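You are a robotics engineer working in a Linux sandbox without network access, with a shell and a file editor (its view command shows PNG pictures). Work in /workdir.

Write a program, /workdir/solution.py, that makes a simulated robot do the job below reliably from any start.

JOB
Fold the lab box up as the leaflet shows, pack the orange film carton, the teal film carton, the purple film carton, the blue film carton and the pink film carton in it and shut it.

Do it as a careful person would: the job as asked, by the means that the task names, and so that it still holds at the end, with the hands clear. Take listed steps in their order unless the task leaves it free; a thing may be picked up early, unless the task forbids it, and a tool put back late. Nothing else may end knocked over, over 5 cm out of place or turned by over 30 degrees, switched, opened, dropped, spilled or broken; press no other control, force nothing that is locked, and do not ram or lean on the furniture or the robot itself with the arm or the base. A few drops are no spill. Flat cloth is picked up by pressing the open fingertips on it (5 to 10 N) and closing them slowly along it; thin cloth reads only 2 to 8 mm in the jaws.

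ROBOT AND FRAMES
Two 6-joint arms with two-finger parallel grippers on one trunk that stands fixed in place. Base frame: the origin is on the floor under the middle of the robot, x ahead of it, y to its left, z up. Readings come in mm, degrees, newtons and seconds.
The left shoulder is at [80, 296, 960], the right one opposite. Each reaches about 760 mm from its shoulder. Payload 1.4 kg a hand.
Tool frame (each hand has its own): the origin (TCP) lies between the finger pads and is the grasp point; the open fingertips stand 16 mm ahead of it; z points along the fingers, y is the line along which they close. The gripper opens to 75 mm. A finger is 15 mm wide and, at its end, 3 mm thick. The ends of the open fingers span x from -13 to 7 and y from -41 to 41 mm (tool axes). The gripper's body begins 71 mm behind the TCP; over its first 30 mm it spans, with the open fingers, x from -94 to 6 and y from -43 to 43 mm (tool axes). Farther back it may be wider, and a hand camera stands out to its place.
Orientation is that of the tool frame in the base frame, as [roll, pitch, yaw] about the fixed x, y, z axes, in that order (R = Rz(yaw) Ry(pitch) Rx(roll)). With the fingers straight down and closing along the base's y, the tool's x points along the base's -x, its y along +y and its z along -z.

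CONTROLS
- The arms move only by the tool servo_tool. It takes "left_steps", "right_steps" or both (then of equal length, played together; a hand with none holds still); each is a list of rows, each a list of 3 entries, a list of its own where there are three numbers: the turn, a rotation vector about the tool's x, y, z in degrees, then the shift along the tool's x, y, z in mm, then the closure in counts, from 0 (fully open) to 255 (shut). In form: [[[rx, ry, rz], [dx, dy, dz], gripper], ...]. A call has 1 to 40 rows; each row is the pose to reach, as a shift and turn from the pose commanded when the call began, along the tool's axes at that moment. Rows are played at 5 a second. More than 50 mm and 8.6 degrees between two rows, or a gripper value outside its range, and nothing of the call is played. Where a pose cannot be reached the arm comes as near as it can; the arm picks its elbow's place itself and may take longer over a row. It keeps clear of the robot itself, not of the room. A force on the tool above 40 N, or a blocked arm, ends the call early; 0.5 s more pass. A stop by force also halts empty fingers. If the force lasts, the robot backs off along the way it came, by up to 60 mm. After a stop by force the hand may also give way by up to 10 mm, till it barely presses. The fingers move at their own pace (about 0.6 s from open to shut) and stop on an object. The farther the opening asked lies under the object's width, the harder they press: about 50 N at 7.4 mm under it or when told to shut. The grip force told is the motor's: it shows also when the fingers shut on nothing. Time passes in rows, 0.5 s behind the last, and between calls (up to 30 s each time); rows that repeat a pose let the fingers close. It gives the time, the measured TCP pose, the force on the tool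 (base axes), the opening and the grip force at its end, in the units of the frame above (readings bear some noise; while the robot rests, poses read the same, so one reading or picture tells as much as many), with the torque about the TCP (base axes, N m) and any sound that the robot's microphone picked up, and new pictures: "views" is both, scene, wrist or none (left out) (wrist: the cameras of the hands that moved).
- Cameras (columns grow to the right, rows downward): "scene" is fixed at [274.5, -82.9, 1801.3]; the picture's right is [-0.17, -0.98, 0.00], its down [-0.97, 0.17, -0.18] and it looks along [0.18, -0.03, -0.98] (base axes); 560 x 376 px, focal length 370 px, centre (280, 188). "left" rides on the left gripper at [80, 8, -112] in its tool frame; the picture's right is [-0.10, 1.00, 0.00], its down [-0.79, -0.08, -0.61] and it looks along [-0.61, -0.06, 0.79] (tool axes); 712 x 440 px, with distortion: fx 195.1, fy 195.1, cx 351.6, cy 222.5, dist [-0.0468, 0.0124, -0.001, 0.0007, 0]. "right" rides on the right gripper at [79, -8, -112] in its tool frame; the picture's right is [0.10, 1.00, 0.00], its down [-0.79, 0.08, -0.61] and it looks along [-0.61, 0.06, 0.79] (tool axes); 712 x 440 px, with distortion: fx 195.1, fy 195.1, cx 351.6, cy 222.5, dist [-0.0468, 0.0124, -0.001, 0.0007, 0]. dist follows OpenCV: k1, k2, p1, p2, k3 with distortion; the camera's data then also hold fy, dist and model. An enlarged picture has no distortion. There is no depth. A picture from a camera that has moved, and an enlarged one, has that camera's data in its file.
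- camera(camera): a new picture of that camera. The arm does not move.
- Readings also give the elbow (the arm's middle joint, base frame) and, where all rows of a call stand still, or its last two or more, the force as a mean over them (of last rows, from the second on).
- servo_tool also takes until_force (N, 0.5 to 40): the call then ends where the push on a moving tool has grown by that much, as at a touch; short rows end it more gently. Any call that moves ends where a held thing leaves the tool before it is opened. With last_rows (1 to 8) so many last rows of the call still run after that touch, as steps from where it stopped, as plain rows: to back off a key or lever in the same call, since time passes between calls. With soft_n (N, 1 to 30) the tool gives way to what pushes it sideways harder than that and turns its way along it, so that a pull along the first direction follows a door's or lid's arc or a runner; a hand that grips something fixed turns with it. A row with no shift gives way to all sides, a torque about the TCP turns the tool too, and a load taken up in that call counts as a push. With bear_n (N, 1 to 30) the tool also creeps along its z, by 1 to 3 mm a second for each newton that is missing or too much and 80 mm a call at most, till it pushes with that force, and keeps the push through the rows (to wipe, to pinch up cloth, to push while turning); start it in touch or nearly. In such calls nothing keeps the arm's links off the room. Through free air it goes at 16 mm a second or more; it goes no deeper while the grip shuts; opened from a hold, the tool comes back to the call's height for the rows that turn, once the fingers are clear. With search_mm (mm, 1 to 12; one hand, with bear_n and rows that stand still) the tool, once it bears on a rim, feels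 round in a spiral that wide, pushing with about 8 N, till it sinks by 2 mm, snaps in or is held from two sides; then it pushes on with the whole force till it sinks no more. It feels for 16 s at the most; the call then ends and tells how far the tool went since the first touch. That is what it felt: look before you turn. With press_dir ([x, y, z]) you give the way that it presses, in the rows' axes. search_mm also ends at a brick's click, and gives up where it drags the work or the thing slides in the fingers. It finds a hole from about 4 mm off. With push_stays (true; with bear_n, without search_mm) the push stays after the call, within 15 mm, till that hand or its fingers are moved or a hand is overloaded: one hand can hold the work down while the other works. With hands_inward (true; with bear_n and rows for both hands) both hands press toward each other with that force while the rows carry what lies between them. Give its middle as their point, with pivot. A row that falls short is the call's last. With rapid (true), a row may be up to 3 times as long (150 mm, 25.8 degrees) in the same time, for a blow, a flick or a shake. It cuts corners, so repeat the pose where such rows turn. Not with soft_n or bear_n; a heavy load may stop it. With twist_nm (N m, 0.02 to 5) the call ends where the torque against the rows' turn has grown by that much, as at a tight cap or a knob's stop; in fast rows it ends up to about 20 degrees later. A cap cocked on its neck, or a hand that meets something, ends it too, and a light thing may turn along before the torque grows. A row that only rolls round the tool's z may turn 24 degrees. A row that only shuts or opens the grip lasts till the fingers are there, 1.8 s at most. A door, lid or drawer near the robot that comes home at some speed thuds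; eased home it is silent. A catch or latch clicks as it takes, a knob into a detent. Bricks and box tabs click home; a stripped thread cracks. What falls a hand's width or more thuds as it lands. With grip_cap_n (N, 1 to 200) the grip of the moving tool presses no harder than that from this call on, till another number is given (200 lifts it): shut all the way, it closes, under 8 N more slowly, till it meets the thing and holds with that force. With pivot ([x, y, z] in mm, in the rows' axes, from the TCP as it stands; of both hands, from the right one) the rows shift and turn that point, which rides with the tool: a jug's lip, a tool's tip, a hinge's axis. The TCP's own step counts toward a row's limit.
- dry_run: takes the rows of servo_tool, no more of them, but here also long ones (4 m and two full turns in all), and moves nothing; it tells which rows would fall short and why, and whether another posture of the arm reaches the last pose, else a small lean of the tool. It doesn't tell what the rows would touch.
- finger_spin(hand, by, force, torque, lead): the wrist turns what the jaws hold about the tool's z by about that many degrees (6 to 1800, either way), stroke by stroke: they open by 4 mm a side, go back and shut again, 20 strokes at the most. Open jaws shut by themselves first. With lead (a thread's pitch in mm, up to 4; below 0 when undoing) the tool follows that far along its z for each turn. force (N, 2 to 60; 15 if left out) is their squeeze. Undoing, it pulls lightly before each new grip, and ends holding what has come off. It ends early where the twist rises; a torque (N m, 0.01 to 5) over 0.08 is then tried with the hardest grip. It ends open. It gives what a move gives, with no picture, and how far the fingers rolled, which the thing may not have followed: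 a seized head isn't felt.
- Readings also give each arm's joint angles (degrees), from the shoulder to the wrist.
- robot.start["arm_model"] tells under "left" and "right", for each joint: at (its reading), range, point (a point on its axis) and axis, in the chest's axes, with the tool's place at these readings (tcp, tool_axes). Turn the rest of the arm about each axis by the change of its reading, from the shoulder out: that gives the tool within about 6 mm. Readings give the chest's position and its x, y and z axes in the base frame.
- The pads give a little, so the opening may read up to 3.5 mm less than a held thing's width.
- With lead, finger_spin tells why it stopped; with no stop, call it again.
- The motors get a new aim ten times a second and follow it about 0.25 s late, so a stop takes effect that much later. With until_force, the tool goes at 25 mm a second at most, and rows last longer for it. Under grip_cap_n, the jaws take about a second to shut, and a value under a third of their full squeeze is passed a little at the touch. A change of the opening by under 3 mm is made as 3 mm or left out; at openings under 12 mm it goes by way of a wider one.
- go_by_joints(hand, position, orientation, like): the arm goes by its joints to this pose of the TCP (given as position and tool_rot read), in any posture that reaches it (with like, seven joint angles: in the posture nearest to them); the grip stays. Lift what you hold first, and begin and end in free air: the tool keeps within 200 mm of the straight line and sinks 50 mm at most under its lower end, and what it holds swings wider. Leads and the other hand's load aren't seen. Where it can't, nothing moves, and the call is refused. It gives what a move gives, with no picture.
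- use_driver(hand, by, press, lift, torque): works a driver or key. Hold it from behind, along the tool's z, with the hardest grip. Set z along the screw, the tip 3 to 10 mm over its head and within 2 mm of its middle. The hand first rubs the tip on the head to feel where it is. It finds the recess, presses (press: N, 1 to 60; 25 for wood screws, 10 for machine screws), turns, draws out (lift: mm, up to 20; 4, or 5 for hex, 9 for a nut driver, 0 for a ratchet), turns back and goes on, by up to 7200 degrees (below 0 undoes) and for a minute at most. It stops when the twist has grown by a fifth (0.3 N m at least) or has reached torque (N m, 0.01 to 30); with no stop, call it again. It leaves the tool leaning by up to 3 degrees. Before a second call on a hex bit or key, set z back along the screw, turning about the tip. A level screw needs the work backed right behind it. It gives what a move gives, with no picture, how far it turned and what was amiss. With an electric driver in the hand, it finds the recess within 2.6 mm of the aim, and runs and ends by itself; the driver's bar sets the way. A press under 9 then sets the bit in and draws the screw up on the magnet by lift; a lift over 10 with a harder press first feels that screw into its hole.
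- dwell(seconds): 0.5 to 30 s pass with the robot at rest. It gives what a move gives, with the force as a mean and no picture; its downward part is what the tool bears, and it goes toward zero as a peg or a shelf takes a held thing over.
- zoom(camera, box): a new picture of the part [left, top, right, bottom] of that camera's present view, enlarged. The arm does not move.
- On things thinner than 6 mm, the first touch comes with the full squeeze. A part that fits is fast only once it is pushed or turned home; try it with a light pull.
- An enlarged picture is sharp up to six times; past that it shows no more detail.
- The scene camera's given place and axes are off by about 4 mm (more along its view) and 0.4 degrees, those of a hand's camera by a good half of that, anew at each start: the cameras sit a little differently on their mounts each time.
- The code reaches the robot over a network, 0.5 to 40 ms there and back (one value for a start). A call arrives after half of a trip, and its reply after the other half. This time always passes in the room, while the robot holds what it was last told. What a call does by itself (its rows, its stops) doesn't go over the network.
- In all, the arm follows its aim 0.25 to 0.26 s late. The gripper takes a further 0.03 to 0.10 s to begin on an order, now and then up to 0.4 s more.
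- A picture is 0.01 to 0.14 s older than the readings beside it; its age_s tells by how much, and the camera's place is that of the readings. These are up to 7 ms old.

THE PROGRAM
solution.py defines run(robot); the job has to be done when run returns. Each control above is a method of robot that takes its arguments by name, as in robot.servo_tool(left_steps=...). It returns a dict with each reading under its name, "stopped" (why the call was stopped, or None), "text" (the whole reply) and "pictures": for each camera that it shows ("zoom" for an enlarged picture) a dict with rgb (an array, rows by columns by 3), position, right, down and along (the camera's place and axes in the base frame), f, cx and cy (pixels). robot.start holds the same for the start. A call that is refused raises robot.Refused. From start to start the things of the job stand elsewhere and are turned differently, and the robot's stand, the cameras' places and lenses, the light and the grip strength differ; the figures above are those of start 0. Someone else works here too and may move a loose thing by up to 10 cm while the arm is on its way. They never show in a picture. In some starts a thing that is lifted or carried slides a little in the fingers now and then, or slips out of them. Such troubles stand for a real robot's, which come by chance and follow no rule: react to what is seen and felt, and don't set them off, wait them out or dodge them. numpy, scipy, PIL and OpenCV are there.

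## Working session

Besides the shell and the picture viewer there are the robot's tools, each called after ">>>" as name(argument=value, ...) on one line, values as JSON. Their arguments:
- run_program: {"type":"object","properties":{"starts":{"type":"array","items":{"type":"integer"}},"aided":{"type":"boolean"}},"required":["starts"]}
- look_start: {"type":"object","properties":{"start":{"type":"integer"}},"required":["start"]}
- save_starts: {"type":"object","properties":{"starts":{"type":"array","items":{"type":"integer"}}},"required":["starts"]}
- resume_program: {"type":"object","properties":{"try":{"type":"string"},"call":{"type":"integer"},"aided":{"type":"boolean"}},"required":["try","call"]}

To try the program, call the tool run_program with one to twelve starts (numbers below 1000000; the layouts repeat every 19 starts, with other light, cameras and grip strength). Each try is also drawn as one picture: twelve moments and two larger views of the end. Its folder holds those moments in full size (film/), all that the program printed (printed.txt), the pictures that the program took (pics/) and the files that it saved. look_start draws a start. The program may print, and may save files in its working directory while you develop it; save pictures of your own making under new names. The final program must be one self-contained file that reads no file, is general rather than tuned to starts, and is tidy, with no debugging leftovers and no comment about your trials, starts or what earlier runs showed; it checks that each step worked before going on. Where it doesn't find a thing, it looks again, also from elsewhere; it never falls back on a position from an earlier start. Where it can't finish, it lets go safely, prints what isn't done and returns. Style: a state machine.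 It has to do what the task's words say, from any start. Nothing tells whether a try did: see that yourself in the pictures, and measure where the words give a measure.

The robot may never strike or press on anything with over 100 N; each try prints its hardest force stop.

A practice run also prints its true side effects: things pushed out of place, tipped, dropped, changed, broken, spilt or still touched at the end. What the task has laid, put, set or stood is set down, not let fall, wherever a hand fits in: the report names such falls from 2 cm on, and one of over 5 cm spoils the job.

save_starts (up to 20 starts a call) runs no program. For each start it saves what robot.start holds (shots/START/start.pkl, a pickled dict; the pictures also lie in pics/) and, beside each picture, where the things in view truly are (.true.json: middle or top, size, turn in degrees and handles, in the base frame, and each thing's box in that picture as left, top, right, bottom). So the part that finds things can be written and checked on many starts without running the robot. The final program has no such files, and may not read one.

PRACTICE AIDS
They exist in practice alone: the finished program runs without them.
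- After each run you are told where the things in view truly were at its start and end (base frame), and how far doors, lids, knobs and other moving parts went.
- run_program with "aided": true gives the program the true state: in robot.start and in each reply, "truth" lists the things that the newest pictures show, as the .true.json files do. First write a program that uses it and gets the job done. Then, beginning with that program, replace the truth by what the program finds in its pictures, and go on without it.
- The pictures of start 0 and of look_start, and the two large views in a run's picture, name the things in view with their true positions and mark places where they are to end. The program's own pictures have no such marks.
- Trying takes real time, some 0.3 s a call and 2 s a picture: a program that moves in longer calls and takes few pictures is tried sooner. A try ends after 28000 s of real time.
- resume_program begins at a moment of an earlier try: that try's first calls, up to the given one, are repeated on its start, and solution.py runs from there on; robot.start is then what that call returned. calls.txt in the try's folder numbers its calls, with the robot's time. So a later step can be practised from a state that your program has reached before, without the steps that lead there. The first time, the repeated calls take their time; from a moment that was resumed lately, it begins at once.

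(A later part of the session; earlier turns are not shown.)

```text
truly, at the start (base frame, mm): lab box middle [308.0, 1.0, 741.0], turned -161.0 degrees; orange film carton middle [442.0, 168.0, 754.0], turned -90.0 degrees; lab box inside top [309.0, -1.0, 743.0], turned -161.0 degrees; teal film carton middle [546.0, 31.0, 754.0], turned -67.0 degrees; purple film carton middle [549.0, -65.0, 754.0], turned 73.0 degrees; blue film carton middle [540.0, -246.0, 758.0], turned 4.0 degrees; pink film carton middle [543.0, -338.0, 758.0], turned 111.0 degrees; lab box front wall middle [275.0, 96.0, 741.0], turned to -0.0 degrees (shut 90.0, open 0.0); lab box wall top middle [266.0, 121.0, 741.0], turned to -0.0 degrees (shut 90.0, open 0.0); lab box inner wall middle [257.0, 147.0, 741.0], turned to 0.0 degrees (shut 90.0, open 0.0); lab box left front ear middle [374.0, 132.0, 741.0], turned to -0.0 degrees (shut 90.0, open 0.0); lab box left side middle [408.0, 35.0, 741.0], turned to -0.0 degrees (shut 90.0, open 0.0); lab box right front ear middle [175.0, 62.0, 741.0], turned to -0.0 degrees (shut 90.0, open 0.0); lab box right side middle [209.0, -34.0, 741.0], turned to -0.0 degrees (shut 90.0, open 0.0); lab box back wall middle [342.0, -95.0, 741.0], turned to -0.0 degrees (shut 90.0, open 0.0); lab box left back ear middle [441.0, -59.0, 741.0], turned to 0.0 degrees (shut 90.0, open 0.0)
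truly, at the end (base frame, mm): lab box middle [351.0, 25.0, 741.0], turned -179.0 degrees; lab box inside top [351.0, 23.0, 743.0], turned -179.0 degrees; yellow-dotted cap middle [315.0, 375.0, 746.0], turned 90.0 degrees; blue-dotted cap middle [410.0, 375.0, 746.0], turned 90.0 degrees; green-taped lens middle [315.0, 465.0, 773.0], turned -105.0 degrees; white-taped lens middle [415.0, 465.0, 776.0], turned -95.0 degrees; lab box wall top middle [349.0, 98.0, 789.0], turned to 90.6 degrees (shut 90.0, open 0.0); green-dotted cap middle [220.0, 435.0, 746.0], turned 90.0 degrees; lab box front wall middle [349.0, 101.0, 766.0], turned to 89.4 degrees (shut 90.0, open 0.0); lab box inner wall middle [349.0, 94.0, 766.0], turned to 88.5 degrees (shut 90.0, open 0.0); lab box back wall middle [352.0, -53.0, 766.0], turned to 87.6 degrees (shut 90.0, open 0.0); blue-taped lens middle [315.0, 560.0, 769.0], turned -80.0 degrees; grey lens cup middle [220.0, 525.0, 750.0], turned 90.0 degrees; lab box left back ear middle [407.0, -47.0, 766.0], turned to 89.7 degrees (shut 90.0, open 0.0); lab box lid middle [351.0, 18.0, 787.0], turned to 94.6 degrees (shut 90.0, open 0.0); yellow-taped lens middle [415.0, 560.0, 763.0], turned -70.0 degrees
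truly, parts that move: lab box front wall turns from 90 (shut) to 0 (open) degrees: -0 at the start, -0.1 to 90.6 on the way, 89.4 at the end; lab box wall top turns from 90 (shut) to 0 (open) degrees: -0 at the start, -0.3 to 91.9 on the way, 90.6 at the end; lab box inner wall turns from 90 (shut) to 0 (open) degrees: 0 at the start, 0 to 128.2 on the way, 88.5 at the end; lab box left front ear turns from 90 (shut) to 0 (open) degrees: -0 at the start, -46.8 to 144.1 on the way, 89.6 at the end; lab box left side turns from 90 (shut) to 0 (open) degrees: -0 at the start, -0 to 151.2 on the way, 89.5 at the end; lab box right front ear turns from 90 (shut) to 0 (open) degrees: -0 at the start, -24.9 to 144.7 on the way, 89.6 at the end; lab box right side turns from 90 (shut) to 0 (open) degrees: -0 at the start, -0 to 145 on the way, 89.7 at the end; lab box back wall turns from 90 (shut) to 0 (open) degrees: -0 at the start, -0.1 to 90.5 on the way, 87.6 at the end
The box is folded, packed and shut.

start 207: the program ran to its end; ended at 1962 s after 935 calls; force stops 0; side effects: none; picture: runs/133_start207/film.png
truly, at the start (base frame, mm): lab box middle [349.0, 66.0, 741.0], turned -173.0 degrees; orange film carton middle [577.0, 150.0, 754.0], turned -70.0 degrees; lab box inside top [349.0, 64.0, 743.0], turned -173.0 degrees; teal film carton middle [582.0, 30.0, 754.0], turned -99.0 degrees; purple film carton middle [520.0, 49.0, 754.0], turned -84.0 degrees; blue film carton middle [550.0, -120.0, 758.0], turned -85.0 degrees; pink film carton middle [518.0, -232.0, 758.0], turned 179.0 degrees; lab box lid middle [373.0, -129.0, 741.0], turned to 0.0 degrees (shut 90.0, open 0.0); lab box front wall middle [337.0, 166.0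, 741.0], turned to -0.0 degrees (shut 90.0, open 0.0); lab box lid flap middle [384.0, -219.0, 741.0], turned to 0.0 degrees (shut 90.0, open 0.0); lab box wall top middle [334.0, 193.0, 741.0], turned to -0.0 degrees (shut 90.0, open 0.0); lab box right front ear middle [232.0, 155.0, 741.0], turned to -0.0 degrees (shut 90.0, open 0.0); lab box right lid wing middle [279.0, -143.0, 741.0], turned to 0.0 degrees (shut 90.0, open 0.0); lab box inner wall middle [330.0, 220.0, 741.0], turned to 0.0 degrees (shut 90.0, open 0.0); lab box right side middle [244.0, 53.0, 741.0], turned to -0.0 degrees (shut 90.0, open 0.0); lab box left lid wing middle [468.0, -120.0, 741.0], turned to 0.0 degrees (shut 90.0, open 0.0)
truly, at the end (base frame, mm): lab box middle [347.0, 32.0, 741.0], turned -179.0 degrees; lab box inside top [347.0, 30.0, 743.0], turned -179.0 degrees; lab box wall top middle [345.0, 105.0, 789.0], turned to 94.8 degrees (shut 90.0, open 0.0); yellow-dotted cap middle [315.0, 475.0, 746.0], turned 90.0 degrees; lab box front wall middle [345.0, 108.0, 766.0], turned to 89.4 degrees (shut 90.0, open 0.0); lab box inner wall middle [345.0, 101.0, 765.0], turned to 84.3 degrees (shut 90.0, open 0.0); blue-dotted cap middle [410.0, 475.0, 746.0], turned 90.0 degrees; lab box back wall middle [349.0, -46.0, 766.0], turned to 87.5 degrees (shut 90.0, open 0.0); green-taped lens middle [315.0, 565.0, 773.0], turned -105.0 degrees; lab box lid middle [347.0, 25.0, 786.0], turned to 95.0 degrees (shut 90.0, open 0.0); green-dotted cap middle [220.0, 535.0, 746.0], turned 90.0 degrees; lab box left back ear middle [403.0, -41.0, 766.0], turned to 89.4 degrees (shut 90.0, open 0.0); lab box right side middle [265.0, 30.0, 766.0], turned to 89.8 degrees (shut 90.0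, open 0.0); lab box right lid wing middle [270.0, 25.0, 768.0], turned to 89.8 degrees (shut 90.0, open 0.0); lab box left side middle [428.0, 34.0, 766.0], turned to 89.8 degrees (shut 90.0, open 0.0); white-dotted cap middle [500.0, 610.0, 746.0], turned 90.0 degrees
truly, parts that move: lab box lid turns from 90 (shut) to 0 (open) degrees: 0 at the start, -25.1 to 95 on the way, 95 at the end; lab box front wall turns from 90 (shut) to 0 (open) degrees: -0 at the start, -0.1 to 90.6 on the way, 89.4 at the end; lab box lid flap turns from 90 (shut) to 0 (open) degrees: 0 at the start, 0 to 109.6 on the way, 84.6 at the end; lab box wall top turns from 90 (shut) to 0 (open) degrees: -0 at the start, -0.1 to 97.6 on the way, 94.8 at the end; lab box right front ear turns from 90 (shut) to 0 (open) degrees: -0 at the start, -27.9 to 147.7 on the way, 89.6 at the end; lab box right lid wing turns from 90 (shut) to 0 (open) degrees: 0 at the start, 0 to 154.4 on the way, 89.8 at the end; lab box inner wall turns from 90 (shut) to 0 (open) degrees: 0 at the start, 0 to 110.3 on the way, 84.3 at the end; lab box right side turns from 90 (shut) to 0 (open) degrees: -0 at the start, -0 to 146.6 on the way, 89.8 at the end
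The box is folded, packed and shut.

start 208: the program ran to its end; ended at 1904 s after 884 calls; force stops 0; side effects: none; picture: runs/133_start208/film.png
truly, at the start (base frame, mm): lab box middle [350.0, -60.0, 741.0], turned 163.0 degrees; orange film carton middle [502.0, 275.0, 754.0], turned 11.0 degrees; lab box inside top [349.0, -61.0, 743.0], turned 163.0 degrees; teal film carton middle [492.0, 148.0, 754.0], turned -36.0 degrees; purple film carton middle [585.0, -269.0, 754.0], turned -175.0 degrees; blue film carton middle [547.0, -58.0, 758.0], turned -26.0 degrees; pink film carton middle [540.0, -156.0, 758.0], turned -168.0 degrees; lab box right front ear middle [278.0, 69.0, 741.0], turned to -0.0 degrees (shut 90.0, open 0.0); lab box wall top middle [387.0, 63.0, 741.0], turned to -0.0 degrees (shut 90.0, open 0.0); lab box inner wall middle [395.0, 89.0, 741.0], turned to 0.0 degrees (shut 90.0, open 0.0); lab box front wall middle [379.0, 37.0, 741.0], turned to -0.0 degrees (shut 90.0, open 0.0); lab box right side middle [249.0, -29.0, 741.0], turned to -0.0 degrees (shut 90.0, open 0.0); lab box left front ear middle [480.0, 8.0, 741.0], turned to -0.0 degrees (shut 90.0, open 0.0); lab box lid flap middle [267.0, -335.0, 741.0], turned to 0.0 degrees (shut 90.0, open 0.0); lab box left side middle [451.0, -90.0, 741.0], turned to 0.0 degrees (shut 90.0, open 0.0); lab box right back ear middle [220.0, -125.0, 741.0], turned to 0.0 degrees (shut 90.0, open 0.0)
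truly, at the end (base frame, mm): lab box middle [345.0, 28.0, 741.0], turned -179.0 degrees; lab box inside top [345.0, 26.0, 743.0], turned -179.0 degrees; lab box wall top middle [345.0, 102.0, 790.0], turned to 89.8 degrees (shut 90.0, open 0.0); yellow-dotted cap middle [315.0, 475.0, 746.0], turned 90.0 degrees; lab box front wall middle [345.0, 105.0, 766.0], turned to 89.4 degrees (shut 90.0, open 0.0); lab box inner wall middle [345.0, 98.0, 766.0], turned to 89.4 degrees (shut 90.0, open 0.0); blue-dotted cap middle [410.0, 475.0, 746.0], turned 90.0 degrees; lab box back wall middle [346.0, -50.0, 766.0], turned to 87.5 degrees (shut 90.0, open 0.0); green-taped lens middle [315.0, 565.0, 773.0], turned -105.0 degrees; green-dotted cap middle [220.0, 535.0, 746.0], turned 90.0 degrees; lab box lid middle [346.0, 21.0, 788.0], turned to 93.7 degrees (shut 90.0, open 0.0); lab box left back ear middle [401.0, -45.0, 766.0], turned to 89.8 degrees (shut 90.0, open 0.0); white-taped lens middle [415.0, 565.0, 776.0], turned -95.0 degrees; lab box right side middle [264.0, 27.0, 766.0], turned to 89.6 degrees (shut 90.0, open 0.0); lab box right lid wing middle [268.0, 23.0, 770.0], turned to 89.5 degrees (shut 90.0, open 0.0); lab box left side middle [427.0, 29.0, 766.0], turned to 89.6 degrees (shut 90.0, open 0.0)
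truly, parts that move: lab box right front ear turns from 90 (shut) to 0 (open) degrees: -0 at the start, -26.8 to 145.2 on the way, 89.6 at the end; lab box wall top turns from 90 (shut) to 0 (open) degrees: -0 at the start, -0.4 to 91.2 on the way, 89.8 at the end; lab box inner wall turns from 90 (shut) to 0 (open) degrees: 0 at the start, 0 to 131.6 on the way, 89.4 at the end; lab box front wall turns from 90 (shut) to 0 (open) degrees: -0 at the start, -0.1 to 90.6 on the way, 89.4 at the end; lab box right side turns from 90 (shut) to 0 (open) degrees: -0 at the start, -0 to 145.7 on the way, 89.6 at the end; lab box left front ear turns from 90 (shut) to 0 (open) degrees: -0 at the start, -27.9 to 143 on the way, 89.6 at the end; lab box lid flap turns from 90 (shut) to 0 (open) degrees: 0 at the start, 0 to 115.3 on the way, 85.9 at the end; lab box left side turns from 90 (shut) to 0 (open) degrees: 0 at the start, 0 to 146.7 on the way, 89.6 at the end
The box is folded, packed and shut.

start 209: the program ran to its end; ended at 1945 s after 880 calls; force stops 0; side effects: none; picture: runs/133_start209/film.png
truly, at the start (base frame, mm): lab box middle [394.0, 88.0, 741.0], turned 159.0 degrees; orange film carton middle [564.0, 309.0, 754.0], turned -103.0 degrees; lab box inside top [393.0, 86.0, 743.0], turned 159.0 degrees; teal film carton middle [631.0, 189.0, 754.0], turned -91.0 degrees; purple film carton middle [604.0, 58.0, 754.0], turned 5.0 degrees; blue film carton middle [562.0, -58.0, 758.0], turned 20.0 degrees; pink film carton middle [727.0, -180.0, 758.0], turned 44.0 degrees; green-dotted cap middle [320.0, 585.0, 746.0], turned 90.0 degrees; green-taped lens middle [415.0, 615.0, 773.0], turned -105.0 degrees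; yellow-dotted cap middle [415.0, 525.0, 746.0], turned 90.0 degrees; grey lens cup middle [320.0, 675.0, 750.0], turned 90.0 degrees; blue-taped lens middle [415.0, 710.0, 769.0], turned -80.0 degrees; white-taped lens middle [515.0, 615.0, 776.0], turned -95.0 degrees; blue-dotted cap middle [510.0, 525.0, 746.0], turned 90.0 degrees; yellow-taped lens middle [515.0, 710.0, 763.0], turned -70.0 degrees; lab box lid flap middle [290.0, -180.0, 741.0], turned to 0.0 degrees (shut 90.0, open 0.0)
truly, at the end (base frame, mm): lab box middle [343.0, 26.0, 741.0], turned -179.0 degrees; lab box inside top [343.0, 24.0, 743.0], turned -179.0 degrees; lab box wall top middle [342.0, 100.0, 789.0], turned to 90.7 degrees (shut 90.0, open 0.0); lab box front wall middle [342.0, 103.0, 766.0], turned to 89.4 degrees (shut 90.0, open 0.0); lab box right front ear middle [289.0, 99.0, 766.0], turned to 89.6 degrees (shut 90.0, open 0.0); lab box inner wall middle [342.0, 96.0, 766.0], turned to 88.4 degrees (shut 90.0, open 0.0); lab box lid flap middle [342.0, 91.0, 766.0], turned to 85.8 degrees (shut 90.0, open 0.0); lab box back wall middle [344.0, -52.0, 766.0], turned to 87.5 degrees (shut 90.0, open 0.0); yellow-dotted cap middle [415.0, 525.0, 746.0], turned 90.0 degrees; lab box left back ear middle [399.0, -46.0, 766.0], turned to 90.0 degrees (shut 90.0, open 0.0); lab box lid middle [343.0, 19.0, 788.0], turned to 93.9 degrees (shut 90.0, open 0.0); lab box right side middle [261.0, 25.0, 766.0], turned to 89.6 degrees (shut 90.0, open 0.0); lab box right lid wing middle [266.0, 20.0, 769.0], turned to 89.5 degrees (shut 90.0, open 0.0); lab box left side middle [425.0, 28.0, 766.0], turned to 89.6 degrees (shut 90.0, open 0.0); lab box left lid wing middle [419.0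, 23.0, 769.0], turned to 92.8 degrees (shut 90.0, open 0.0); blue-dotted cap middle [510.0, 525.0, 746.0], turned 90.0 degrees
truly, parts that move: lab box lid flap turns from 90 (shut) to 0 (open) degrees: 0 at the start, 0 to 112.1 on the way, 85.8 at the end; lab box right front ear turns from 90 (shut) to 0 (open) degrees: -0 at the start, -27.9 to 147.8 on the way, 89.6 at the end; lab box inner wall turns from 90 (shut) to 0 (open) degrees: 0 at the start, 0 to 128.3 on the way, 88.4 at the end; lab box wall top turns from 90 (shut) to 0 (open) degrees: -0 at the start, -0.4 to 91.1 on the way, 90.7 at the end; lab box front wall turns from 90 (shut) to 0 (open) degrees: -0 at the start, -0.1 to 90.5 on the way, 89.4 at the end; lab box right side turns from 90 (shut) to 0 (open) degrees: -0 at the start, -0 to 146.5 on the way, 89.6 at the end; lab box right back ear turns from 90 (shut) to 0 (open) degrees: 0 at the start, -27.9 to 152.2 on the way, 90 at the end; lab box left front ear turns from 90 (shut) to 0 (open) degrees: -0 at the start, -28.4 to 135.7 on the way, 89.6 at the end
The box is folded, packed and shut.

start 210: the program ran to its end; ended at 1973 s after 909 calls; force stops 0; side effects: none; picture: runs/133_start210/film.png
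truly, at the start (base frame, mm): lab box middle [362.0, -31.0, 741.0], turned 170.0 degrees; orange film carton middle [397.0, 204.0, 754.0], turned -136.0 degrees; lab box inside top [362.0, -33.0, 743.0], turned 170.0 degrees; teal film carton middle [584.0, 69.0, 754.0], turned 102.0 degrees; purple film carton middle [585.0, -30.0, 754.0], turned -62.0 degrees; blue film carton middle [531.0, -116.0, 758.0], turned -18.0 degrees; pink film carton middle [530.0, -267.0, 758.0], turned 175.0 degrees; lab box right front ear middle [276.0, 88.0, 741.0], turned to -0.0 degrees (shut 90.0, open 0.0); lab box back wall middle [345.0, -131.0, 741.0], turned to -0.0 degrees (shut 90.0, open 0.0); lab box wall top middle [384.0, 95.0, 741.0], turned to -0.0 degrees (shut 90.0, open 0.0); lab box front wall middle [380.0, 68.0, 741.0], turned to -0.0 degrees (shut 90.0, open 0.0); lab box right back ear middle [241.0, -112.0, 741.0], turned to 0.0 degrees (shut 90.0, open 0.0); lab box inner wall middle [389.0, 121.0, 741.0], turned to 0.0 degrees (shut 90.0, open 0.0); lab box lid middle [328.0, -225.0, 741.0], turned to 0.0 degrees (shut 90.0, open 0.0); lab box right lid wing middle [234.0, -211.0, 741.0], turned to 0.0 degrees (shut 90.0, open 0.0); lab box right side middle [258.0, -13.0, 741.0], turned to -0.0 degrees (shut 90.0, open 0.0)
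truly, at the end (base frame, mm): lab box middle [346.0, 22.0, 741.0], turned -179.0 degrees; yellow-dotted cap middle [365.0, 425.0, 746.0], turned 90.0 degrees; lab box wall top middle [344.0, 96.0, 789.0], turned to 93.4 degrees (shut 90.0, open 0.0); lab box front wall middle [344.0, 99.0, 766.0], turned to 89.4 degrees (shut 90.0, open 0.0); blue-dotted cap middle [460.0, 425.0, 746.0], turned 90.0 degrees; lab box inner wall middle [344.0, 92.0, 765.0], turned to 85.7 degrees (shut 90.0, open 0.0); lab box lid flap middle [344.0, 88.0, 769.0], turned to 86.6 degrees (shut 90.0, open 0.0); lab box back wall middle [347.0, -55.0, 766.0], turned to 87.4 degrees (shut 90.0, open 0.0); white-taped lens middle [465.0, 515.0, 776.0], turned -95.0 degrees; lab box left back ear middle [401.0, -50.0, 766.0], turned to 89.5 degrees (shut 90.0, open 0.0); lab box lid middle [346.0, 15.0, 789.0], turned to 93.0 degrees (shut 90.0, open 0.0); lab box right side middle [264.0, 21.0, 766.0], turned to 89.8 degrees (shut 90.0, open 0.0); lab box right lid wing middle [269.0, 17.0, 771.0], turned to 89.7 degrees (shut 90.0, open 0.0); lab box left side middle [427.0, 24.0, 766.0], turned to 89.8 degrees (shut 90.0, open 0.0); white-dotted cap middle [550.0, 560.0, 746.0], turned 90.0 degrees
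truly, parts that move: lab box right front ear turns from 90 (shut) to 0 (open) degrees: -0 at the start, -26.9 to 145.3 on the way, 89.6 at the end; lab box back wall turns from 90 (shut) to 0 (open) degrees: -0 at the start, -0.1 to 90.5 on the way, 87.4 at the end; lab box wall top turns from 90 (shut) to 0 (open) degrees: -0 at the start, -2.2 to 97.4 on the way, 93.4 at the end; lab box front wall turns from 90 (shut) to 0 (open) degrees: -0 at the start, -0.1 to 90.5 on the way, 89.4 at the end; lab box right back ear turns from 90 (shut) to 0 (open) degrees: 0 at the start, -26.8 to 156 on the way, 89.7 at the end; lab box inner wall turns from 90 (shut) to 0 (open) degrees: 0 at the start, 0 to 110.2 on the way, 85.7 at the end; lab box lid turns from 90 (shut) to 0 (open) degrees: 0 at the start, -25.1 to 93 on the way, 93 at the end; lab box right lid wing turns from 90 (shut) to 0 (open) degrees: 0 at the start, 0 to 158.1 on the way, 89.7 at the end
The box is folded, packed and shut.

start 211: the program ran to its end; ended at 2346 s after 1203 calls; force stops 3, the hardest at 40 N; side effects: none; picture: runs/133_start211/film.png
truly, at the start (base frame, mm): lab box middle [422.0, -67.0, 741.0], turned 167.0 degrees; orange film carton middle [570.0, 229.0, 754.0], turned -51.0 degrees; lab box inside top [422.0, -69.0, 743.0], turned 167.0 degrees; teal film carton middle [655.0, 147.0, 754.0], turned 85.0 degrees; purple film carton middle [631.0, 18.0, 754.0], turned 16.0 degrees; blue film carton middle [610.0, -171.0, 758.0], turned -50.0 degrees; pink film carton middle [720.0, -283.0, 758.0], turned -173.0 degrees; green-taped lens middle [415.0, 515.0, 773.0], turned -105.0 degrees; green-dotted cap middle [320.0, 485.0, 746.0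], turned 90.0 degrees; grey lens cup middle [320.0, 575.0, 750.0], turned 90.0 degrees; blue-taped lens middle [415.0, 610.0, 769.0], turned -80.0 degrees; yellow-dotted cap middle [415.0, 425.0, 746.0], turned 90.0 degrees; lab box right back ear middle [297.0, -141.0, 741.0], turned to 0.0 degrees (shut 90.0, open 0.0); white-taped lens middle [515.0, 515.0, 776.0], turned -95.0 degrees; lab box right lid wing middle [285.0, -240.0, 741.0], turned to 0.0 degrees (shut 90.0, open 0.0); lab box back wall middle [400.0, -165.0, 741.0], turned to -0.0 degrees (shut 90.0, open 0.0)
truly, at the end (base frame, mm): lab box middle [347.0, 26.0, 741.0], turned 180.0 degrees; orange film carton middle [450.0, 284.0, 754.0], turned -90.0 degrees; lab box inside top [347.0, 24.0, 743.0], turned 180.0 degrees; teal film carton middle [508.0, 284.0, 754.0], turned -90.0 degrees; purple film carton middle [544.0, 178.0, 754.0], turned -90.0 degrees; blue film carton middle [599.0, -248.0, 758.0], turned 70.0 degrees; pink film carton middle [533.0, -294.0, 758.0], turned -105.0 degrees; lab box left lid wing middle [422.0, -139.0, 829.0], turned to 93.2 degrees (shut 90.0, open 0.0); lab box lid flap middle [346.0, -201.0, 874.0], turned to 64.7 degrees (shut 90.0, open 0.0); lab box lid middle [346.0, -147.0, 812.0], turned to -0.9 degrees (shut 90.0, open 0.0); lab box left back ear middle [401.0, -47.0, 766.0], turned to 91.2 degrees (shut 90.0, open 0.0); lab box right lid wing middle [269.0, -138.0, 829.0], turned to 89.3 degrees (shut 90.0, open 0.0); lab box left side middle [428.0, 25.0, 766.0], turned to 89.8 degrees (shut 90.0, open 0.0); lab box back wall middle [346.0, -70.0, 756.0], turned to 36.9 degrees (shut 90.0, open 0.0); lab box right back ear middle [292.0,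 -49.0, 766.0], turned to 85.5 degrees (shut 90.0, open 0.0); lab box wall top middle [347.0, 99.0, 789.0], turned to 94.1 degrees (shut 90.0, open 0.0)
truly, parts that move: lab box right back ear turns from 90 (shut) to 0 (open) degrees: 0 at the start, -24.9 to 142.9 on the way, 85.5 at the end; lab box right lid wing turns from 90 (shut) to 0 (open) degrees: 0 at the start, 0 to 151.5 on the way, 89.3 at the end; lab box back wall turns from 90 (shut) to 0 (open) degrees: -0 at the start, -0.1 to 44.2 on the way, 36.9 at the end; lab box right side turns from 90 (shut) to 0 (open) degrees: 0 at the start, 0 to 145.1 on the way, 89.8 at the end; lab box lid turns from 90 (shut) to 0 (open) degrees: 0 at the start, -21.2 to 58.9 on the way, -0.9 at the end; lab box lid flap turns from 90 (shut) to 0 (open) degrees: 0 at the start, 0 to 110.5 on the way, 64.7 at the end; lab box left lid wing turns from 90 (shut) to 0 (open) degrees: 0 at the start, 0 to 157.4 on the way, 93.2 at the end; lab box right front ear turns from 90 (shut) to 0 (open) degrees: -0 at the start, -24.9 to 147 on the way, 89.6 at the end
```

```bash
cd /workdir && ./sm 133
```

```text
133_200 #clear@66 pickx5 #place@166 #sides@243 F40:stroke #ears@376 #roll@436 LEFT:roll_front click,click:clasp #square@505 #crease@534 #raise@741 #pack@782 pickx2 putFx3 TROUBLE@839(the teal carton does not go in lay_in) putF pick thud:lay_in>travel LEFT:lay_in>travel TROUBLE@888( lay_in>travel) pickx4 LEFT:lay_down>travel TROUBLE@1004( lay_down>travel) pick #shut@1054 #check@1085 END@1094 lid94 rim93
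133_201 #clear@66 pickx8 no dragx2 putT #place@236 #sides@259 #ears@439 #roll@496 click,click:clasp #square@572 #crease@601 #raise@804 #pack@845 pickx5 #shut@965 #check@994 END@1003 lid94 rim93
133_202 #clear@66 pickx5 no #place@163 #sides@186 #ears@317 #roll@377 click,click:clasp #square@435 #crease@456 #raise@663 #pack@704 pickx5 ~backx2 NO #shut@825 #check@856 END@865 lid94 rim88
133_203 #clear@66 pick LEFT:lay_down>travel TROUBLE@78( lay_down>travel) pickx5 no #place@194 #sides@217 #ears@358 #roll@418 LEFT:roll_front click,click:clasp #square@475 #crease@504 #raise@702 #pack@743 pick thud:lay_in>travel LEFT:lay_in>travel TROUBLE@753( lay_in>travel) pickx5 #shut@900 #check@929 END@938 lid95 rim93
133_204 #clear@66 pickx4 #place@154 #sides@176 ~NS #ears@307 ~NSx2 #roll@375 LEFT:roll_frontx2 click,click:clasp #square@432 #crease@461 #raise@681 #pack@722 pickx7 no #shut@867 #check@898 END@907 lid94 rim90
133_205 #clear@66 pickx31 nox27 END@783 
133_206 #clear@66 pickx3 #place@130 #sides@141 #ears@282 #roll@339 click,click:clasp #square@394 #crease@423 #raise@631 #pack@672 pickx5 #shut@787 #check@818 END@827 lid95 rim91
133_207 #clear@66 pickx4 putT #place@150 #sides@161 #ears@278 #roll@338 LEFT:roll_front click,click:clasp #square@407 #crease@436 #raise@639 #pack@680 pickx3 putFx3 TROUBLE@760(the purple carton does not go in lay_in) putF pickx3 #shut@895 #check@926 END@935 lid95 rim95
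133_208 #clear@66 pickx4 LEFT:put TROUBLE@149( put) #place@176 #sides@199 #ears@331 #roll@391 click,click:clasp #square@447 #crease@476 #raise@683 #pack@724 pickx5 #shut@844 #check@875 END@884 lid94 rim90
133_209 #clear@66 pickx4 drag #place@164 #sides@186 #ears@318 #roll@378 click,click:clasp #square@434 #crease@463 #raise@678 #pack@719 pickx5 #shut@840 #check@871 END@880 lid94 rim91
133_210 #clear@66 pickx6 no #place@178 #sides@200 #ears@331 #roll@391 LEFT:roll_front click,click:clasp #square@475 #crease@504 #raise@709 #pack@750 pickx5 #shut@869 #check@900 END@909 lid93 rim93
133_211 #clear@66 pickx11 dragx3 nox6 #place@307 #clear@312 #place@312 #sides@335 F40:stroke TROUBLE@365( stroke) F40:strokex2 #ears@489 #roll@549 click,click:press_tabs #square@610 #crease@631 #raise@838 #pack@879 pickx14 nox13 END@1203 rim94
```

```bash
cd /workdir && wc -l src/[a-z]_*.py && cat src/m_pack.py
```

```text
   157 src/a_geom.py
   125 src/b_model.py
    41 src/c_picture.py
    34 src/d_tips.py
   161 src/e_fit.py
   203 src/f_motion.py
   193 src/g_sight.py
    77 src/h_cartons.py
   396 src/k_fold.py
   352 src/m_pack.py
   253 src/z_job.py
  1992 total


# ---------------------------------------------------------------- handling the cartons

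ROBOT_FRONT = np.array([(x, y, z) for x in (130, 166) for y in range(-600, 601, 10) for z in (817, 841, 865)], float)
STEEPEST_PRESS = 42   # the pitch up to which the fingertips touch with their pads
# In the box, in the order of packing: where a carton is lowered, where it is slid to, and its yaw.
PLACES = {LONG: [((-30, -15), (-44, -33), 90), ((30, -15), (44, -33), 90), ((0, -15), (0, -33), 90)],
          SHORT: [((22, 31), (32, 31), 0), ((-38, 31), (-32, 31), 0)]}


def corners_of(name, T):
    return apply(T, CUBE * CARTONS[name][0])


def hand_fits(arm, T, opening, obstacles):
    """Whether the arm reaches a pose, and the hand is clear there of the table and of these points."""
    return (arm.reaches(T) and apply(T, [(112, -24, -100), (112, 24, -100)])[:, 2].min() > TABLE + 16
            and not any_inside(hand_solids(T, opening, True), obstacles))


def tip_height(T, opening):
    """How high the lowest corner of the fingertips is over the table."""
    return apply(T, list(product((7, -8), (-opening / 2 - 2, opening / 2 + 2), TIP[2:])))[:, 2].min() - TABLE


def awkwardness(pitch, lean, along):
    return abs(pitch) + 3 * abs(lean) + 2 * abs(along)


class Grasp:
    """A way to hold a carton: the tool's pose in the carton's frame."""

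    def __init__(self, size, hand, flip, hold, gap):
        pitch, lean, along = hold
        self.hand, self.opening, self.exact = hand, size[1] + gap + abs(lean) / 3, awkwardness(*hold) <= 15
        T = Aim(np.eye(4), (along, 0, 0), rot("z", flip) @ rot("x", lean) @ rot("y", -pitch), 0, (0, 0, 9)).pose
        clearance = 3 if not self.exact else size[2] - (21 if size == LONG else 18)
        self.pose = shift(0, 0, clearance - tip_height(on_table(0, 0) @ T, size[1])) @ T
        self.approach = (size[2] - clearance + 14) / -T[2, 2]
        self.cost = awkwardness(*hold) + 3 * (24 - gap)


HOLDS = [(pitch, lean, along)
         for pitch, lean, along in product((0, 15, 28, 38, -15, -25), (0, 9, -9, 17, -17), (0, 16, -16))
         if awkwardness(pitch, lean, along) <= 55]
GRASPS = {size: sorted((Grasp(size, *choice) for choice in product(HANDS, (0, 180), HOLDS, (24, 12))),
                       key=lambda grasp: grasp.cost)
          for size in (LONG, SHORT)}


class Packer:
    # The left hand's places, yaws and pitches for looking over the table, and for looking behind things.
    SURVEY = (((340, 100, 1000), 0, 8), ((400, 190, 980), 0, 25), ((420, 60, 930), 0, 25))
    SIDEWAYS = (((300, 220, 935), 70, 0), ((480, 60, 935), 70, 12),
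                ((520, 200, 935), 70, 12), ((520, 200, 935), -70, 12))

    def __init__(self, rig, sight):
        self.rig, self.sight = rig, sight
        self.cartons, self.table = {}, None
        self.packed = {}   # for each carton in the box, its entry of PLACES
        self.load = None   # the hand, the carton in it and the carton's pose in the tool's frame
        self.lost, self.handled = set(CARTONS), []

    def camera_view(self, hand):
        arm = self.rig.arms[hand]
        return self.rig.picture(hand), arm.pose @ arm.mount

    def survey_aims(self, hand, stations=SURVEY):
        return [Aim(np.eye(4), np.multiply(place, (1, SIDE[hand], 1)), tilt(hand, 0, *turn), WIDEST)
                for place, *turn in stations]

    def take_turn(self, hand):
        self.rig.rest(other_hand(hand), self.clear_height())

    def clear_height(self):
        return max(edge_points(self.sight.state)[:, 2].max() - TABLE + 35, 90)

    def search(self, views=()):
        """Find the lost cartons: in these views, else by looking over the table, else from the sides as well."""
        views = list(views)
        for stations in ((), self.SURVEY, self.SIDEWAYS):
            for hand in HANDS if self.lost and stations else ():
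                self.take_turn(hand)
                for aim in self.survey_aims(hand, stations):
                    self.rig.travel(hand, aim, self.clear_height())
                    views.append(self.camera_view(hand))
            for name in [name for name in CARTONS if name in self.lost]:
                T = find_carton(views, name)
                if T is not None:
                    self.cartons[name] = T
                    self.lost.remove(name)
        if self.lost:
            raise Trouble(f"the {min(self.lost)} carton is not to be seen")

    def obstacles(self, name, state=None):
        """Points on all that a hand must not touch while it works on this carton, with the box in that state."""
        state = self.sight.state if state is None else state
        lid = apply(panel_places(state)[PANEL_NAMES.index("lid")],
                    list(product(range(-60, 61, 20), range(-250, -100, 20), [CARD])))
        return np.vstack([ROBOT_FRONT, self.table.obstacles, edge_points(state)[::2], lid,
                          *[apply(T, TOP * CARTONS[other][0]) for other, T in self.cartons.items() if other != name]])

    def fits(self, grasp, T, obstacles, opening=None):
        tool = T @ grasp.pose
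        return all(hand_fits(self.rig.arms[grasp.hand], U, opening or grasp.opening, obstacles)
                   for U in (tool, shift(0, 0, 30) @ tool, tool @ shift(0, 0, -grasp.approach)))

    def free_spots(self, name, barred, near):
        """Poses on the bare table, outside the barred cells and off the other cartons; the nearest first."""
        others = footprint([corners_of(other, T) for other, T in self.cartons.items() if other != name])
        free, spots = np.uint8(self.table.free & ~barred & ~widened(others, 14)), []
        for yaw in range(-90, 90, 15):
            shape = footprint([corners_of(name, pose(rot("z", yaw)))], np.full(2, -12 * CELL), (25, 25))
            room = cv2.erode(free, np.uint8(shape))[::3, ::3] > 0
            spots += [(x, y, yaw) for x, y, _ in GRID[::3, ::3][room]]
        return [on_table(*spot) for spot in sorted(spots, key=near)]

    def handy(self, name, open_box):
        """A test of whether a hand could take a carton from a pose into the box, once that is in this state."""
        size, obstacles = CARTONS[name][0], self.obstacles(name, open_box)
        inside = on_table(*open_box[PLACE]) @ pose(rot("z", PLACES[size][0][2]))
        grasps = [grasp for grasp in GRASPS[size] if grasp.exact and grasp.cost < 20
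                  and self.rig.arms[grasp.hand].reaches(inside @ grasp.pose)]
        return lambda T: any(self.fits(grasp, T, obstacles) for grasp in grasps)

    def plan_move(self, name, barred, open_box):
        """A grasp, and a free spot that is handy for packing."""
        size, T, obstacles = CARTONS[name][0], self.cartons[name], self.obstacles(name)
        handy = self.handy(name, open_box)
        for grasp in islice((grasp for grasp in GRASPS[size] if self.fits(grasp, T, obstacles)), 8):
            x, y, _ = arm_base(grasp.hand)
            spots = self.free_spots(name, barred | (GRID[..., 1] * SIDE[grasp.hand] < -150),
                                    lambda spot: np.hypot(spot[0] - x, spot[1] - y)
                                    + 0.5 * np.hypot(*(spot[:2] - T[:2, 3])))
            for spot in spots[:400]:
                if self.fits(grasp, spot, obstacles, size[1] + 12) and handy(spot):
                    return grasp, spot
        return None

    def plan_drag(self, name):
        """For a carton that no grasp reaches: a hand, its pose with the fingertips on the carton's top, and a way
        to drag it. The way runs about along the carton, which would roll if it were dragged sideways."""
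        size, T, obstacles = CARTONS[name][0], self.cartons[name], self.obstacles(name)

        def graspable(way):
            return any(self.fits(grasp, shift(*way) @ T, obstacles) for grasp in GRASPS[size])

        if graspable(np.zeros(3)):
            return None
        hand = "left" if T[1, 3] > 0 else "right"
        ahead = unit((T[:3, 3] - arm_base(hand)) * (1, 1, 0))
        yaws = np.degrees(np.arctan2(ahead[1], ahead[0])) + np.array([0, 12, -12, 25, -25, 40, -40])
        turns = [rot("z", yaw) @ rot("y", -pitch)
                 for pitch, yaw in product((20, 32, 38, STEEPEST_PRESS, 45, 47.5, 50), yaws)
                 if pitch <= STEEPEST_PRESS or abs(wrap(yaw - yaw_of(T), 180)) < 72 - size[1]]
        ways = [T[:3, :3] @ rot("z", aside) @ (length, 0, 0) for aside in (0, 17, -17, 35, -35)
                for length in (100, 70, 45, -45, -70, -100)]
        ways = [way for way in sorted(ways, key=ahead.dot) if self.table.top[footprint([[T[:3, 3] + way]])].any()]
        for way, turn in product([*filter(graspable, ways), *[way for way in ways if way @ ahead < -20]], turns):
            tool = Aim(np.eye(4), apply(T, (0, 0, size[2])), turn, 0, TIP_EDGE).pose
            steps = [shift(*way * s) for s in np.linspace(0, 1, 5)]
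            if (all(hand_fits(self.rig.arms[hand], step @ tool, 0, obstacles) for step in steps)
                    and not any_inside(np.array([solid(corners_of(name, step @ T), 3) for step in steps[1:]]),
                                       obstacles - (0, 0, 10))):
                return hand, tool, way
        return None

    def next_place(self, name):
        return next(place for place in PLACES[CARTONS[name][0]] if place not in self.packed.values())

    def place_in_box(self, name):
        *places, yaw = self.packed.get(name) or self.next_place(name)
        return [self.sight.box @ pose(rot("z", yaw), (*place, CARD)) for place in places]

    def plan_packing(self, name):
        """A grasp that also fits into the box, and the half turn that the carton is to get there."""
        size, obstacles, places = CARTONS[name][0], self.obstacles(name), self.place_in_box(name)
        for grasp, turn in product(GRASPS[size], (pose(), pose(rot("z", 180)))):
            if (grasp.exact and self.fits(grasp, self.cartons[name], obstacles)
                    and self.fits(grasp, shift(0, 0, 25) @ places[0] @ turn, obstacles, size[1])
                    and all(self.rig.arms[grasp.hand].reaches(place @ turn @ grasp.pose, 5) for place in places)):
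                return grasp, turn
        return None

    def settle(self, hand, T, opening):
        """Move to a pose, and make up for what the readings then show to be missing."""
        arm, missing = self.rig.arms[hand], np.zeros(3)
        for _ in range(3):
            self.rig.move(hand, Aim.of(shift(*missing) @ T, opening), pace=10)
            error = apply(T, TIP) - apply(arm.pose, TIP)
            if np.linalg.norm(error[:2]) < 1.5:
                break
            missing += 0.8 * error
        return shift(missing[0], missing[1], 0)

    def look_closely(self, hand, name):
        """Measure a carton under the hand anew, and note which others have been moved. Returns whether it was seen."""
        view, found = self.camera_view(hand), False
        for other, known in self.cartons.items():
            like, T = max((sighting for sighting in sightings(*view, other) if distance(sighting[1], known) < 130),
                          key=lambda sighting: sighting[0], default=(0, known))
            if like > 0.4 if other == name else like > 0.7 and distance(T, known) > 25 and other not in self.packed:
                self.cartons[other] = T if T[:3, 0] @ known[:3, 0] > 0 else T @ pose(rot("z", 180))
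                found |= other == name
        return found

    def approach(self, hand, name, tool, opening):
        """Bring a hand near its pose at a carton and look. Returns whether the carton still lies about as it did."""
        planned = self.cartons[name]
        self.handled.append(name)
        self.take_turn(hand)
        self.rig.travel(hand, Aim.of(self.rig.arms[hand].raised(tool @ shift(0, 0, -50), 70), opening),
                        self.clear_height())
        if not self.look_closely(hand, name):
            self.lost.add(name)
            return False
        return distance(self.cartons[name], planned) < 12 and abs(yaw_of(inverse(planned) @ self.cartons[name])) < 12

    def pull(self, name, hand, tool, way):
        """Drag a carton under shut fingertips. If they slant too much to take it along, they pinch its top instead."""
        def on(s, up, press=0, pull=0, opening=0):
            return Aim.of(shift(*way * s + (0, 0, up)) @ tool, opening, TIP_EDGE, pull * unit(way) - (0, 0, press))

        planned, rig = self.cartons[name], self.rig
        if not self.approach(hand, name, tool, WIDEST):
            return
        tool = shift(*(self.cartons[name] - planned)[:3, 3]) @ tool
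        tool = self.settle(hand, on(0, 15).pose, 0) @ tool
        self.lost.add(name)
        rig.move(hand, on(0, -3), on(0, -3, 2), pace=4)
        if -tool[2, 2] > np.cos(np.radians(STEEPEST_PRESS + 1)):
            rig.move(hand, on(0, -3, 4), on(0.1, -3, 4, 2), on(1, -3, 4, 2), on(1, 0), on(1, 20), pace=4)
        else:
            top = tip_height(rig.arms[hand].pose, 0) - CARTONS[name][0][2]
            rig.move(hand, on(0, top + 8), *[on(0, top + 8, opening=WIDEST)] * 4,
                     on(0, top - 15, opening=WIDEST), pace=4)
            rig.set_jaws(hand, 0, rows=10, grip_cap_n=8)
            with suppress(Trouble):
                rig.move(hand, on(1, top - 12), pace=4)
            rig.set_jaws(hand, WIDEST, grip_cap_n=200)
        self.lost.remove(name)
        self.cartons[name] = shift(*way) @ self.cartons[name]
        self.approach(hand, name, on(1, 0).pose, WIDEST)

    def pick(self, name, grasp):
        """Take a carton up. Returns False if it no longer lies as planned."""
        hand, arm = grasp.hand, self.rig.arms[grasp.hand]
        if not self.approach(hand, name, self.cartons[name] @ grasp.pose, grasp.opening):
            return False
        tool = self.cartons[name] @ grasp.pose
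        tool = self.settle(hand, tool @ shift(0, 0, -grasp.approach), grasp.opening) @ tool
        self.rig.move(hand, *[Aim.of(shift(0, 0, -down) @ tool, grasp.opening)
                              for down in (0, *[tip_height(tool, grasp.opening) + 12] * 2)], pace=6)
        table = tip_height(arm.pose, grasp.opening) + 1   # where the readings put the table under the fingertips
        if table > 14:
            return False
        self.rig.move(hand, Aim.of(shift(0, 0, table) @ tool, grasp.opening), pace=4)
        self.rig.set_jaws(hand, 0, rows=8, grip_cap_n=8)
        width = CARTONS[name][0][1]
        if not width - 5 < arm.opening < width + 9:
            self.rig.set_jaws(hand, grasp.opening, grip_cap_n=200)
            return False
        held = inverse(shift(0, 0, arm.pose[2, 3] - arm.aim.pose[2, 3]) @ grasp.pose)
        self.load = hand, name, held
        self.rig.move(hand, Aim.of(shift(0, 0, 30) @ arm.aim.pose, 0), Aim.of(arm.raised(arm.aim.pose, 70), 0), pace=10)
        self.in_hand(hand, name, held)
        return True

    def in_hand(self, hand, name, held):
        """Measure how far a carton has slid along the fingers."""
        arm, picture = self.rig.arms[hand], self.rig.picture(hand)
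        if arm.opening < 15:
            raise Trouble(f"the {name} carton slipped out")
        fits = [fit_carton(picture, arm.mount, name, reaches, lambda p: held @ shift(p[0], 0, 0), [(0.1,)])
                for _, reaches in colour_patches(picture, name)[-1:]]
        return next((held @ shift(slid, 0, 0) for like, (slid,) in fits if like > 0.5), held)

    def put(self, hand, name, held, lowered, final):
        """Lower a held carton, slide it to its final pose and let go. Returns False if it comes down on something."""
        arm, tool = self.rig.arms[hand], inverse(held)
        lead = self.settle(hand, shift(0, 0, 52 if lowered is not final else 30) @ lowered @ tool, 0)
        self.rig.move(hand, Aim.of(lead @ shift(0, 0, 4) @ lowered @ tool, 0), pace=6)
        if arm.pose[2, 3] - arm.aim.pose[2, 3] > 10:
            return False
        self.rig.move(hand, *[Aim.of(lead @ shift(0, 0, up) @ final @ tool, 0) for up in (3, -4, -4)], pace=4)
        self.load, self.cartons[name] = None, final
        self.rig.set_jaws(hand, arm.opening + 7, grip_cap_n=200)
        self.rig.move(hand, Aim.of(shift(0, 0, 35) @ arm.aim.pose, arm.aim.opening), pace=7)
        return True

    def lay_down(self, spot):
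        hand, name, held = self.load
        self.rig.travel(hand, Aim.of(self.rig.arms[hand].raised(spot @ inverse(held), 70), 0), self.clear_height())
        if not self.put(hand, name, self.in_hand(hand, name, held), spot, spot):
            raise Trouble(f"the {name} carton came down on something")

    def unload(self):
        """After trouble: lay a carton that is still held back where it lay, or note that it is lost."""
        if self.load:
            hand, name, _ = self.load
            arm = self.rig.arms[hand]
            self.lost.add(name)
            try:
                self.rig.set_jaws(hand, 0, rows=8)
                if arm.opening > 20:
                    self.lay_down(self.cartons[name])
            finally:
                self.load = None

    def move(self, name, barred, open_box):
        """Try to lay a carton where it is handy, off the barred cells. Returns False if there is no way to."""
        plan = self.plan_move(name, barred, open_box)
        if plan and self.pick(name, plan[0]):
            self.lay_down(plan[1])
        return bool(plan)

    def pack(self, name):
        """Try to pack a carton. Returns False if there is no way to."""
        plan = self.plan_packing(name)
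        if plan and self.pick(name, plan[0]):
            self.lay_in(plan[1])
        return bool(plan)

    def drag(self, name):
        """Try to drag a carton nearer. Returns False if there is no way to, or no need."""
        plan = self.plan_drag(name)
        if plan:
            self.pull(name, *plan)
        return bool(plan)

    def lay_in(self, turn):
        hand, name, held = self.load
        for _ in range(3):
            self.rig.travel(hand, Aim.of(self.rig.arms[hand].raised(self.place_in_box(name)[0] @ turn @ inverse(held),
                                                                    90), 0), self.clear_height())
            self.sight.look(hand)
            held = self.in_hand(hand, name, held)
            if self.put(hand, name, held, *[place @ turn for place in self.place_in_box(name)]):
                self.packed[name] = self.next_place(name)
                return self.check_box(hand)
        raise Trouble(f"the {name} carton does not go in")

    def check_box(self, hand):
        """Look into the box. A carton that is not in its place there counts as lost."""
        self.rig.move(hand, Aim.of(self.rig.arms[hand].raised(self.rig.arms[hand].aim.pose, 100), WIDEST))
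        view = self.sight.look(hand)
        for name in list(self.packed) if view else ():
            self.cartons[name] = self.place_in_box(name)[1]
            if not shows_top(view.picture, view.camera(self.sight.state), name, self.cartons[name]):
                del self.packed[name]
                self.lost.add(name)
```

```bash
cd /workdir && ./lg 133_start205 5000 clear; echo ------; ./lg 133_start211 5000 pack
```

```text
== 133_start205
# clear_space 66 66 teal l c0 [546 132 90]; -> z2,-1 88 purple l c28 [510 -46 -29]; -> z-2,0 107 blue r c15 [540 -150 -37]; -> no 60.9 112 blue r c0 [534 -67 -40]; -> z15,-6 132 orange l c32 [496 274 81]; -> no 51.7
search orange 157 orange l c32 [493 277 -98]; -> no 51.7
search orange 182 orange l c32 [492 276 82]; -> no 51.7
search orange 207 orange l c32 [492 276 82]; -> no 51.7
search orange 232 orange l c32 [493 277 82]; -> no 51.7
search orange 257 orange l c32 [493 276 -98]; -> no 51.7
search orange 282 orange l c32 [492 276 -98]; -> no 51.7
search orange 307 orange l c32 [492 276 -98]; -> no 51.7
search orange 332 orange l c32 [492 277 82]; -> no 51.7
search orange 357 orange l c32 [493 276 -98]; -> no 51.7
search orange 382 orange l c32 [492 277 -98]; -> no 51.7
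search orange 407 orange l c32 [492 276 -98]; -> no 51.7
search orange 432 orange l c32 [493 277 -97]; -> no 51.7
search orange 457 orange l c32 [492 277 -97]; -> no 51.7
search orange 482 orange l c32 [492 276 -98]; -> no 51.7
search orange 507 orange l c32 [492 276 82]; -> no 51.7
search orange 532 orange l c32 [493 277 -98]; -> no 51.7
search orange 557 orange l c32 [493 277 -98]; -> no 51.7
search orange 582 orange l c32 [492 276 -98]; -> no 51.7
search orange 607 orange l c32 [492 276 82]; -> no 51.7
search orange 632 orange l c32 [491 276 -98]; -> no 51.7
search orange 657 orange l c32 [492 276 -98]; -> no 51.7
search orange 682 orange l c32 [491 276 -98]; -> no 51.7
search orange 707 orange l c32 [493 277 -97]; -> no 51.7
search orange 732 orange l c32 [493 276 83]; -> no 51.7
search orange 757 orange l c32 [491 276 82]; -> no 51.7
search orange 782 orange l c32 [492 276 -98];
END 783 t=1108
------
== 133_start211
# pack 879 879 orange l c0 [448 284 -90]; -> no 51.5
search orange 902 orange l c0 [452 283 -90]; -> no 51.5
search orange 927 orange l c0 [448 284 90]; -> no 51.5
search orange 952 orange l c0 [452 282 -90]; -> no 51.5
search orange 977 orange l c0 [452 281 90]; -> no 51.5
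search orange 1002 orange l c0 [451 282 90]; -> no 51.5
search orange 1027 orange l c0 [452 282 90]; -> no 51.5
search orange 1052 orange l c0 [452 282 -90]; -> no 51.5
search orange 1077 orange l c0 [451 282 90]; -> no 51.5
search orange 1102 orange l c0 [452 282 90]; -> no 51.5
search orange 1127 orange l c36 [454 280 -89]; -> no 39.7
search orange 1152 orange l c0 [452 281 90]; -> no 51.5
search orange 1177 orange l c0 [453 280 -90]; -> no 51.5
search orange 1202 orange l c0 [447 283 -90];
END 1203 t=2345 NBE 86 NW 89 back 37 NS 90 flap 65 FW 93 NFE 90 rim 94 inner 85 front 89 FFE 90 FS 90 FBE 91
```

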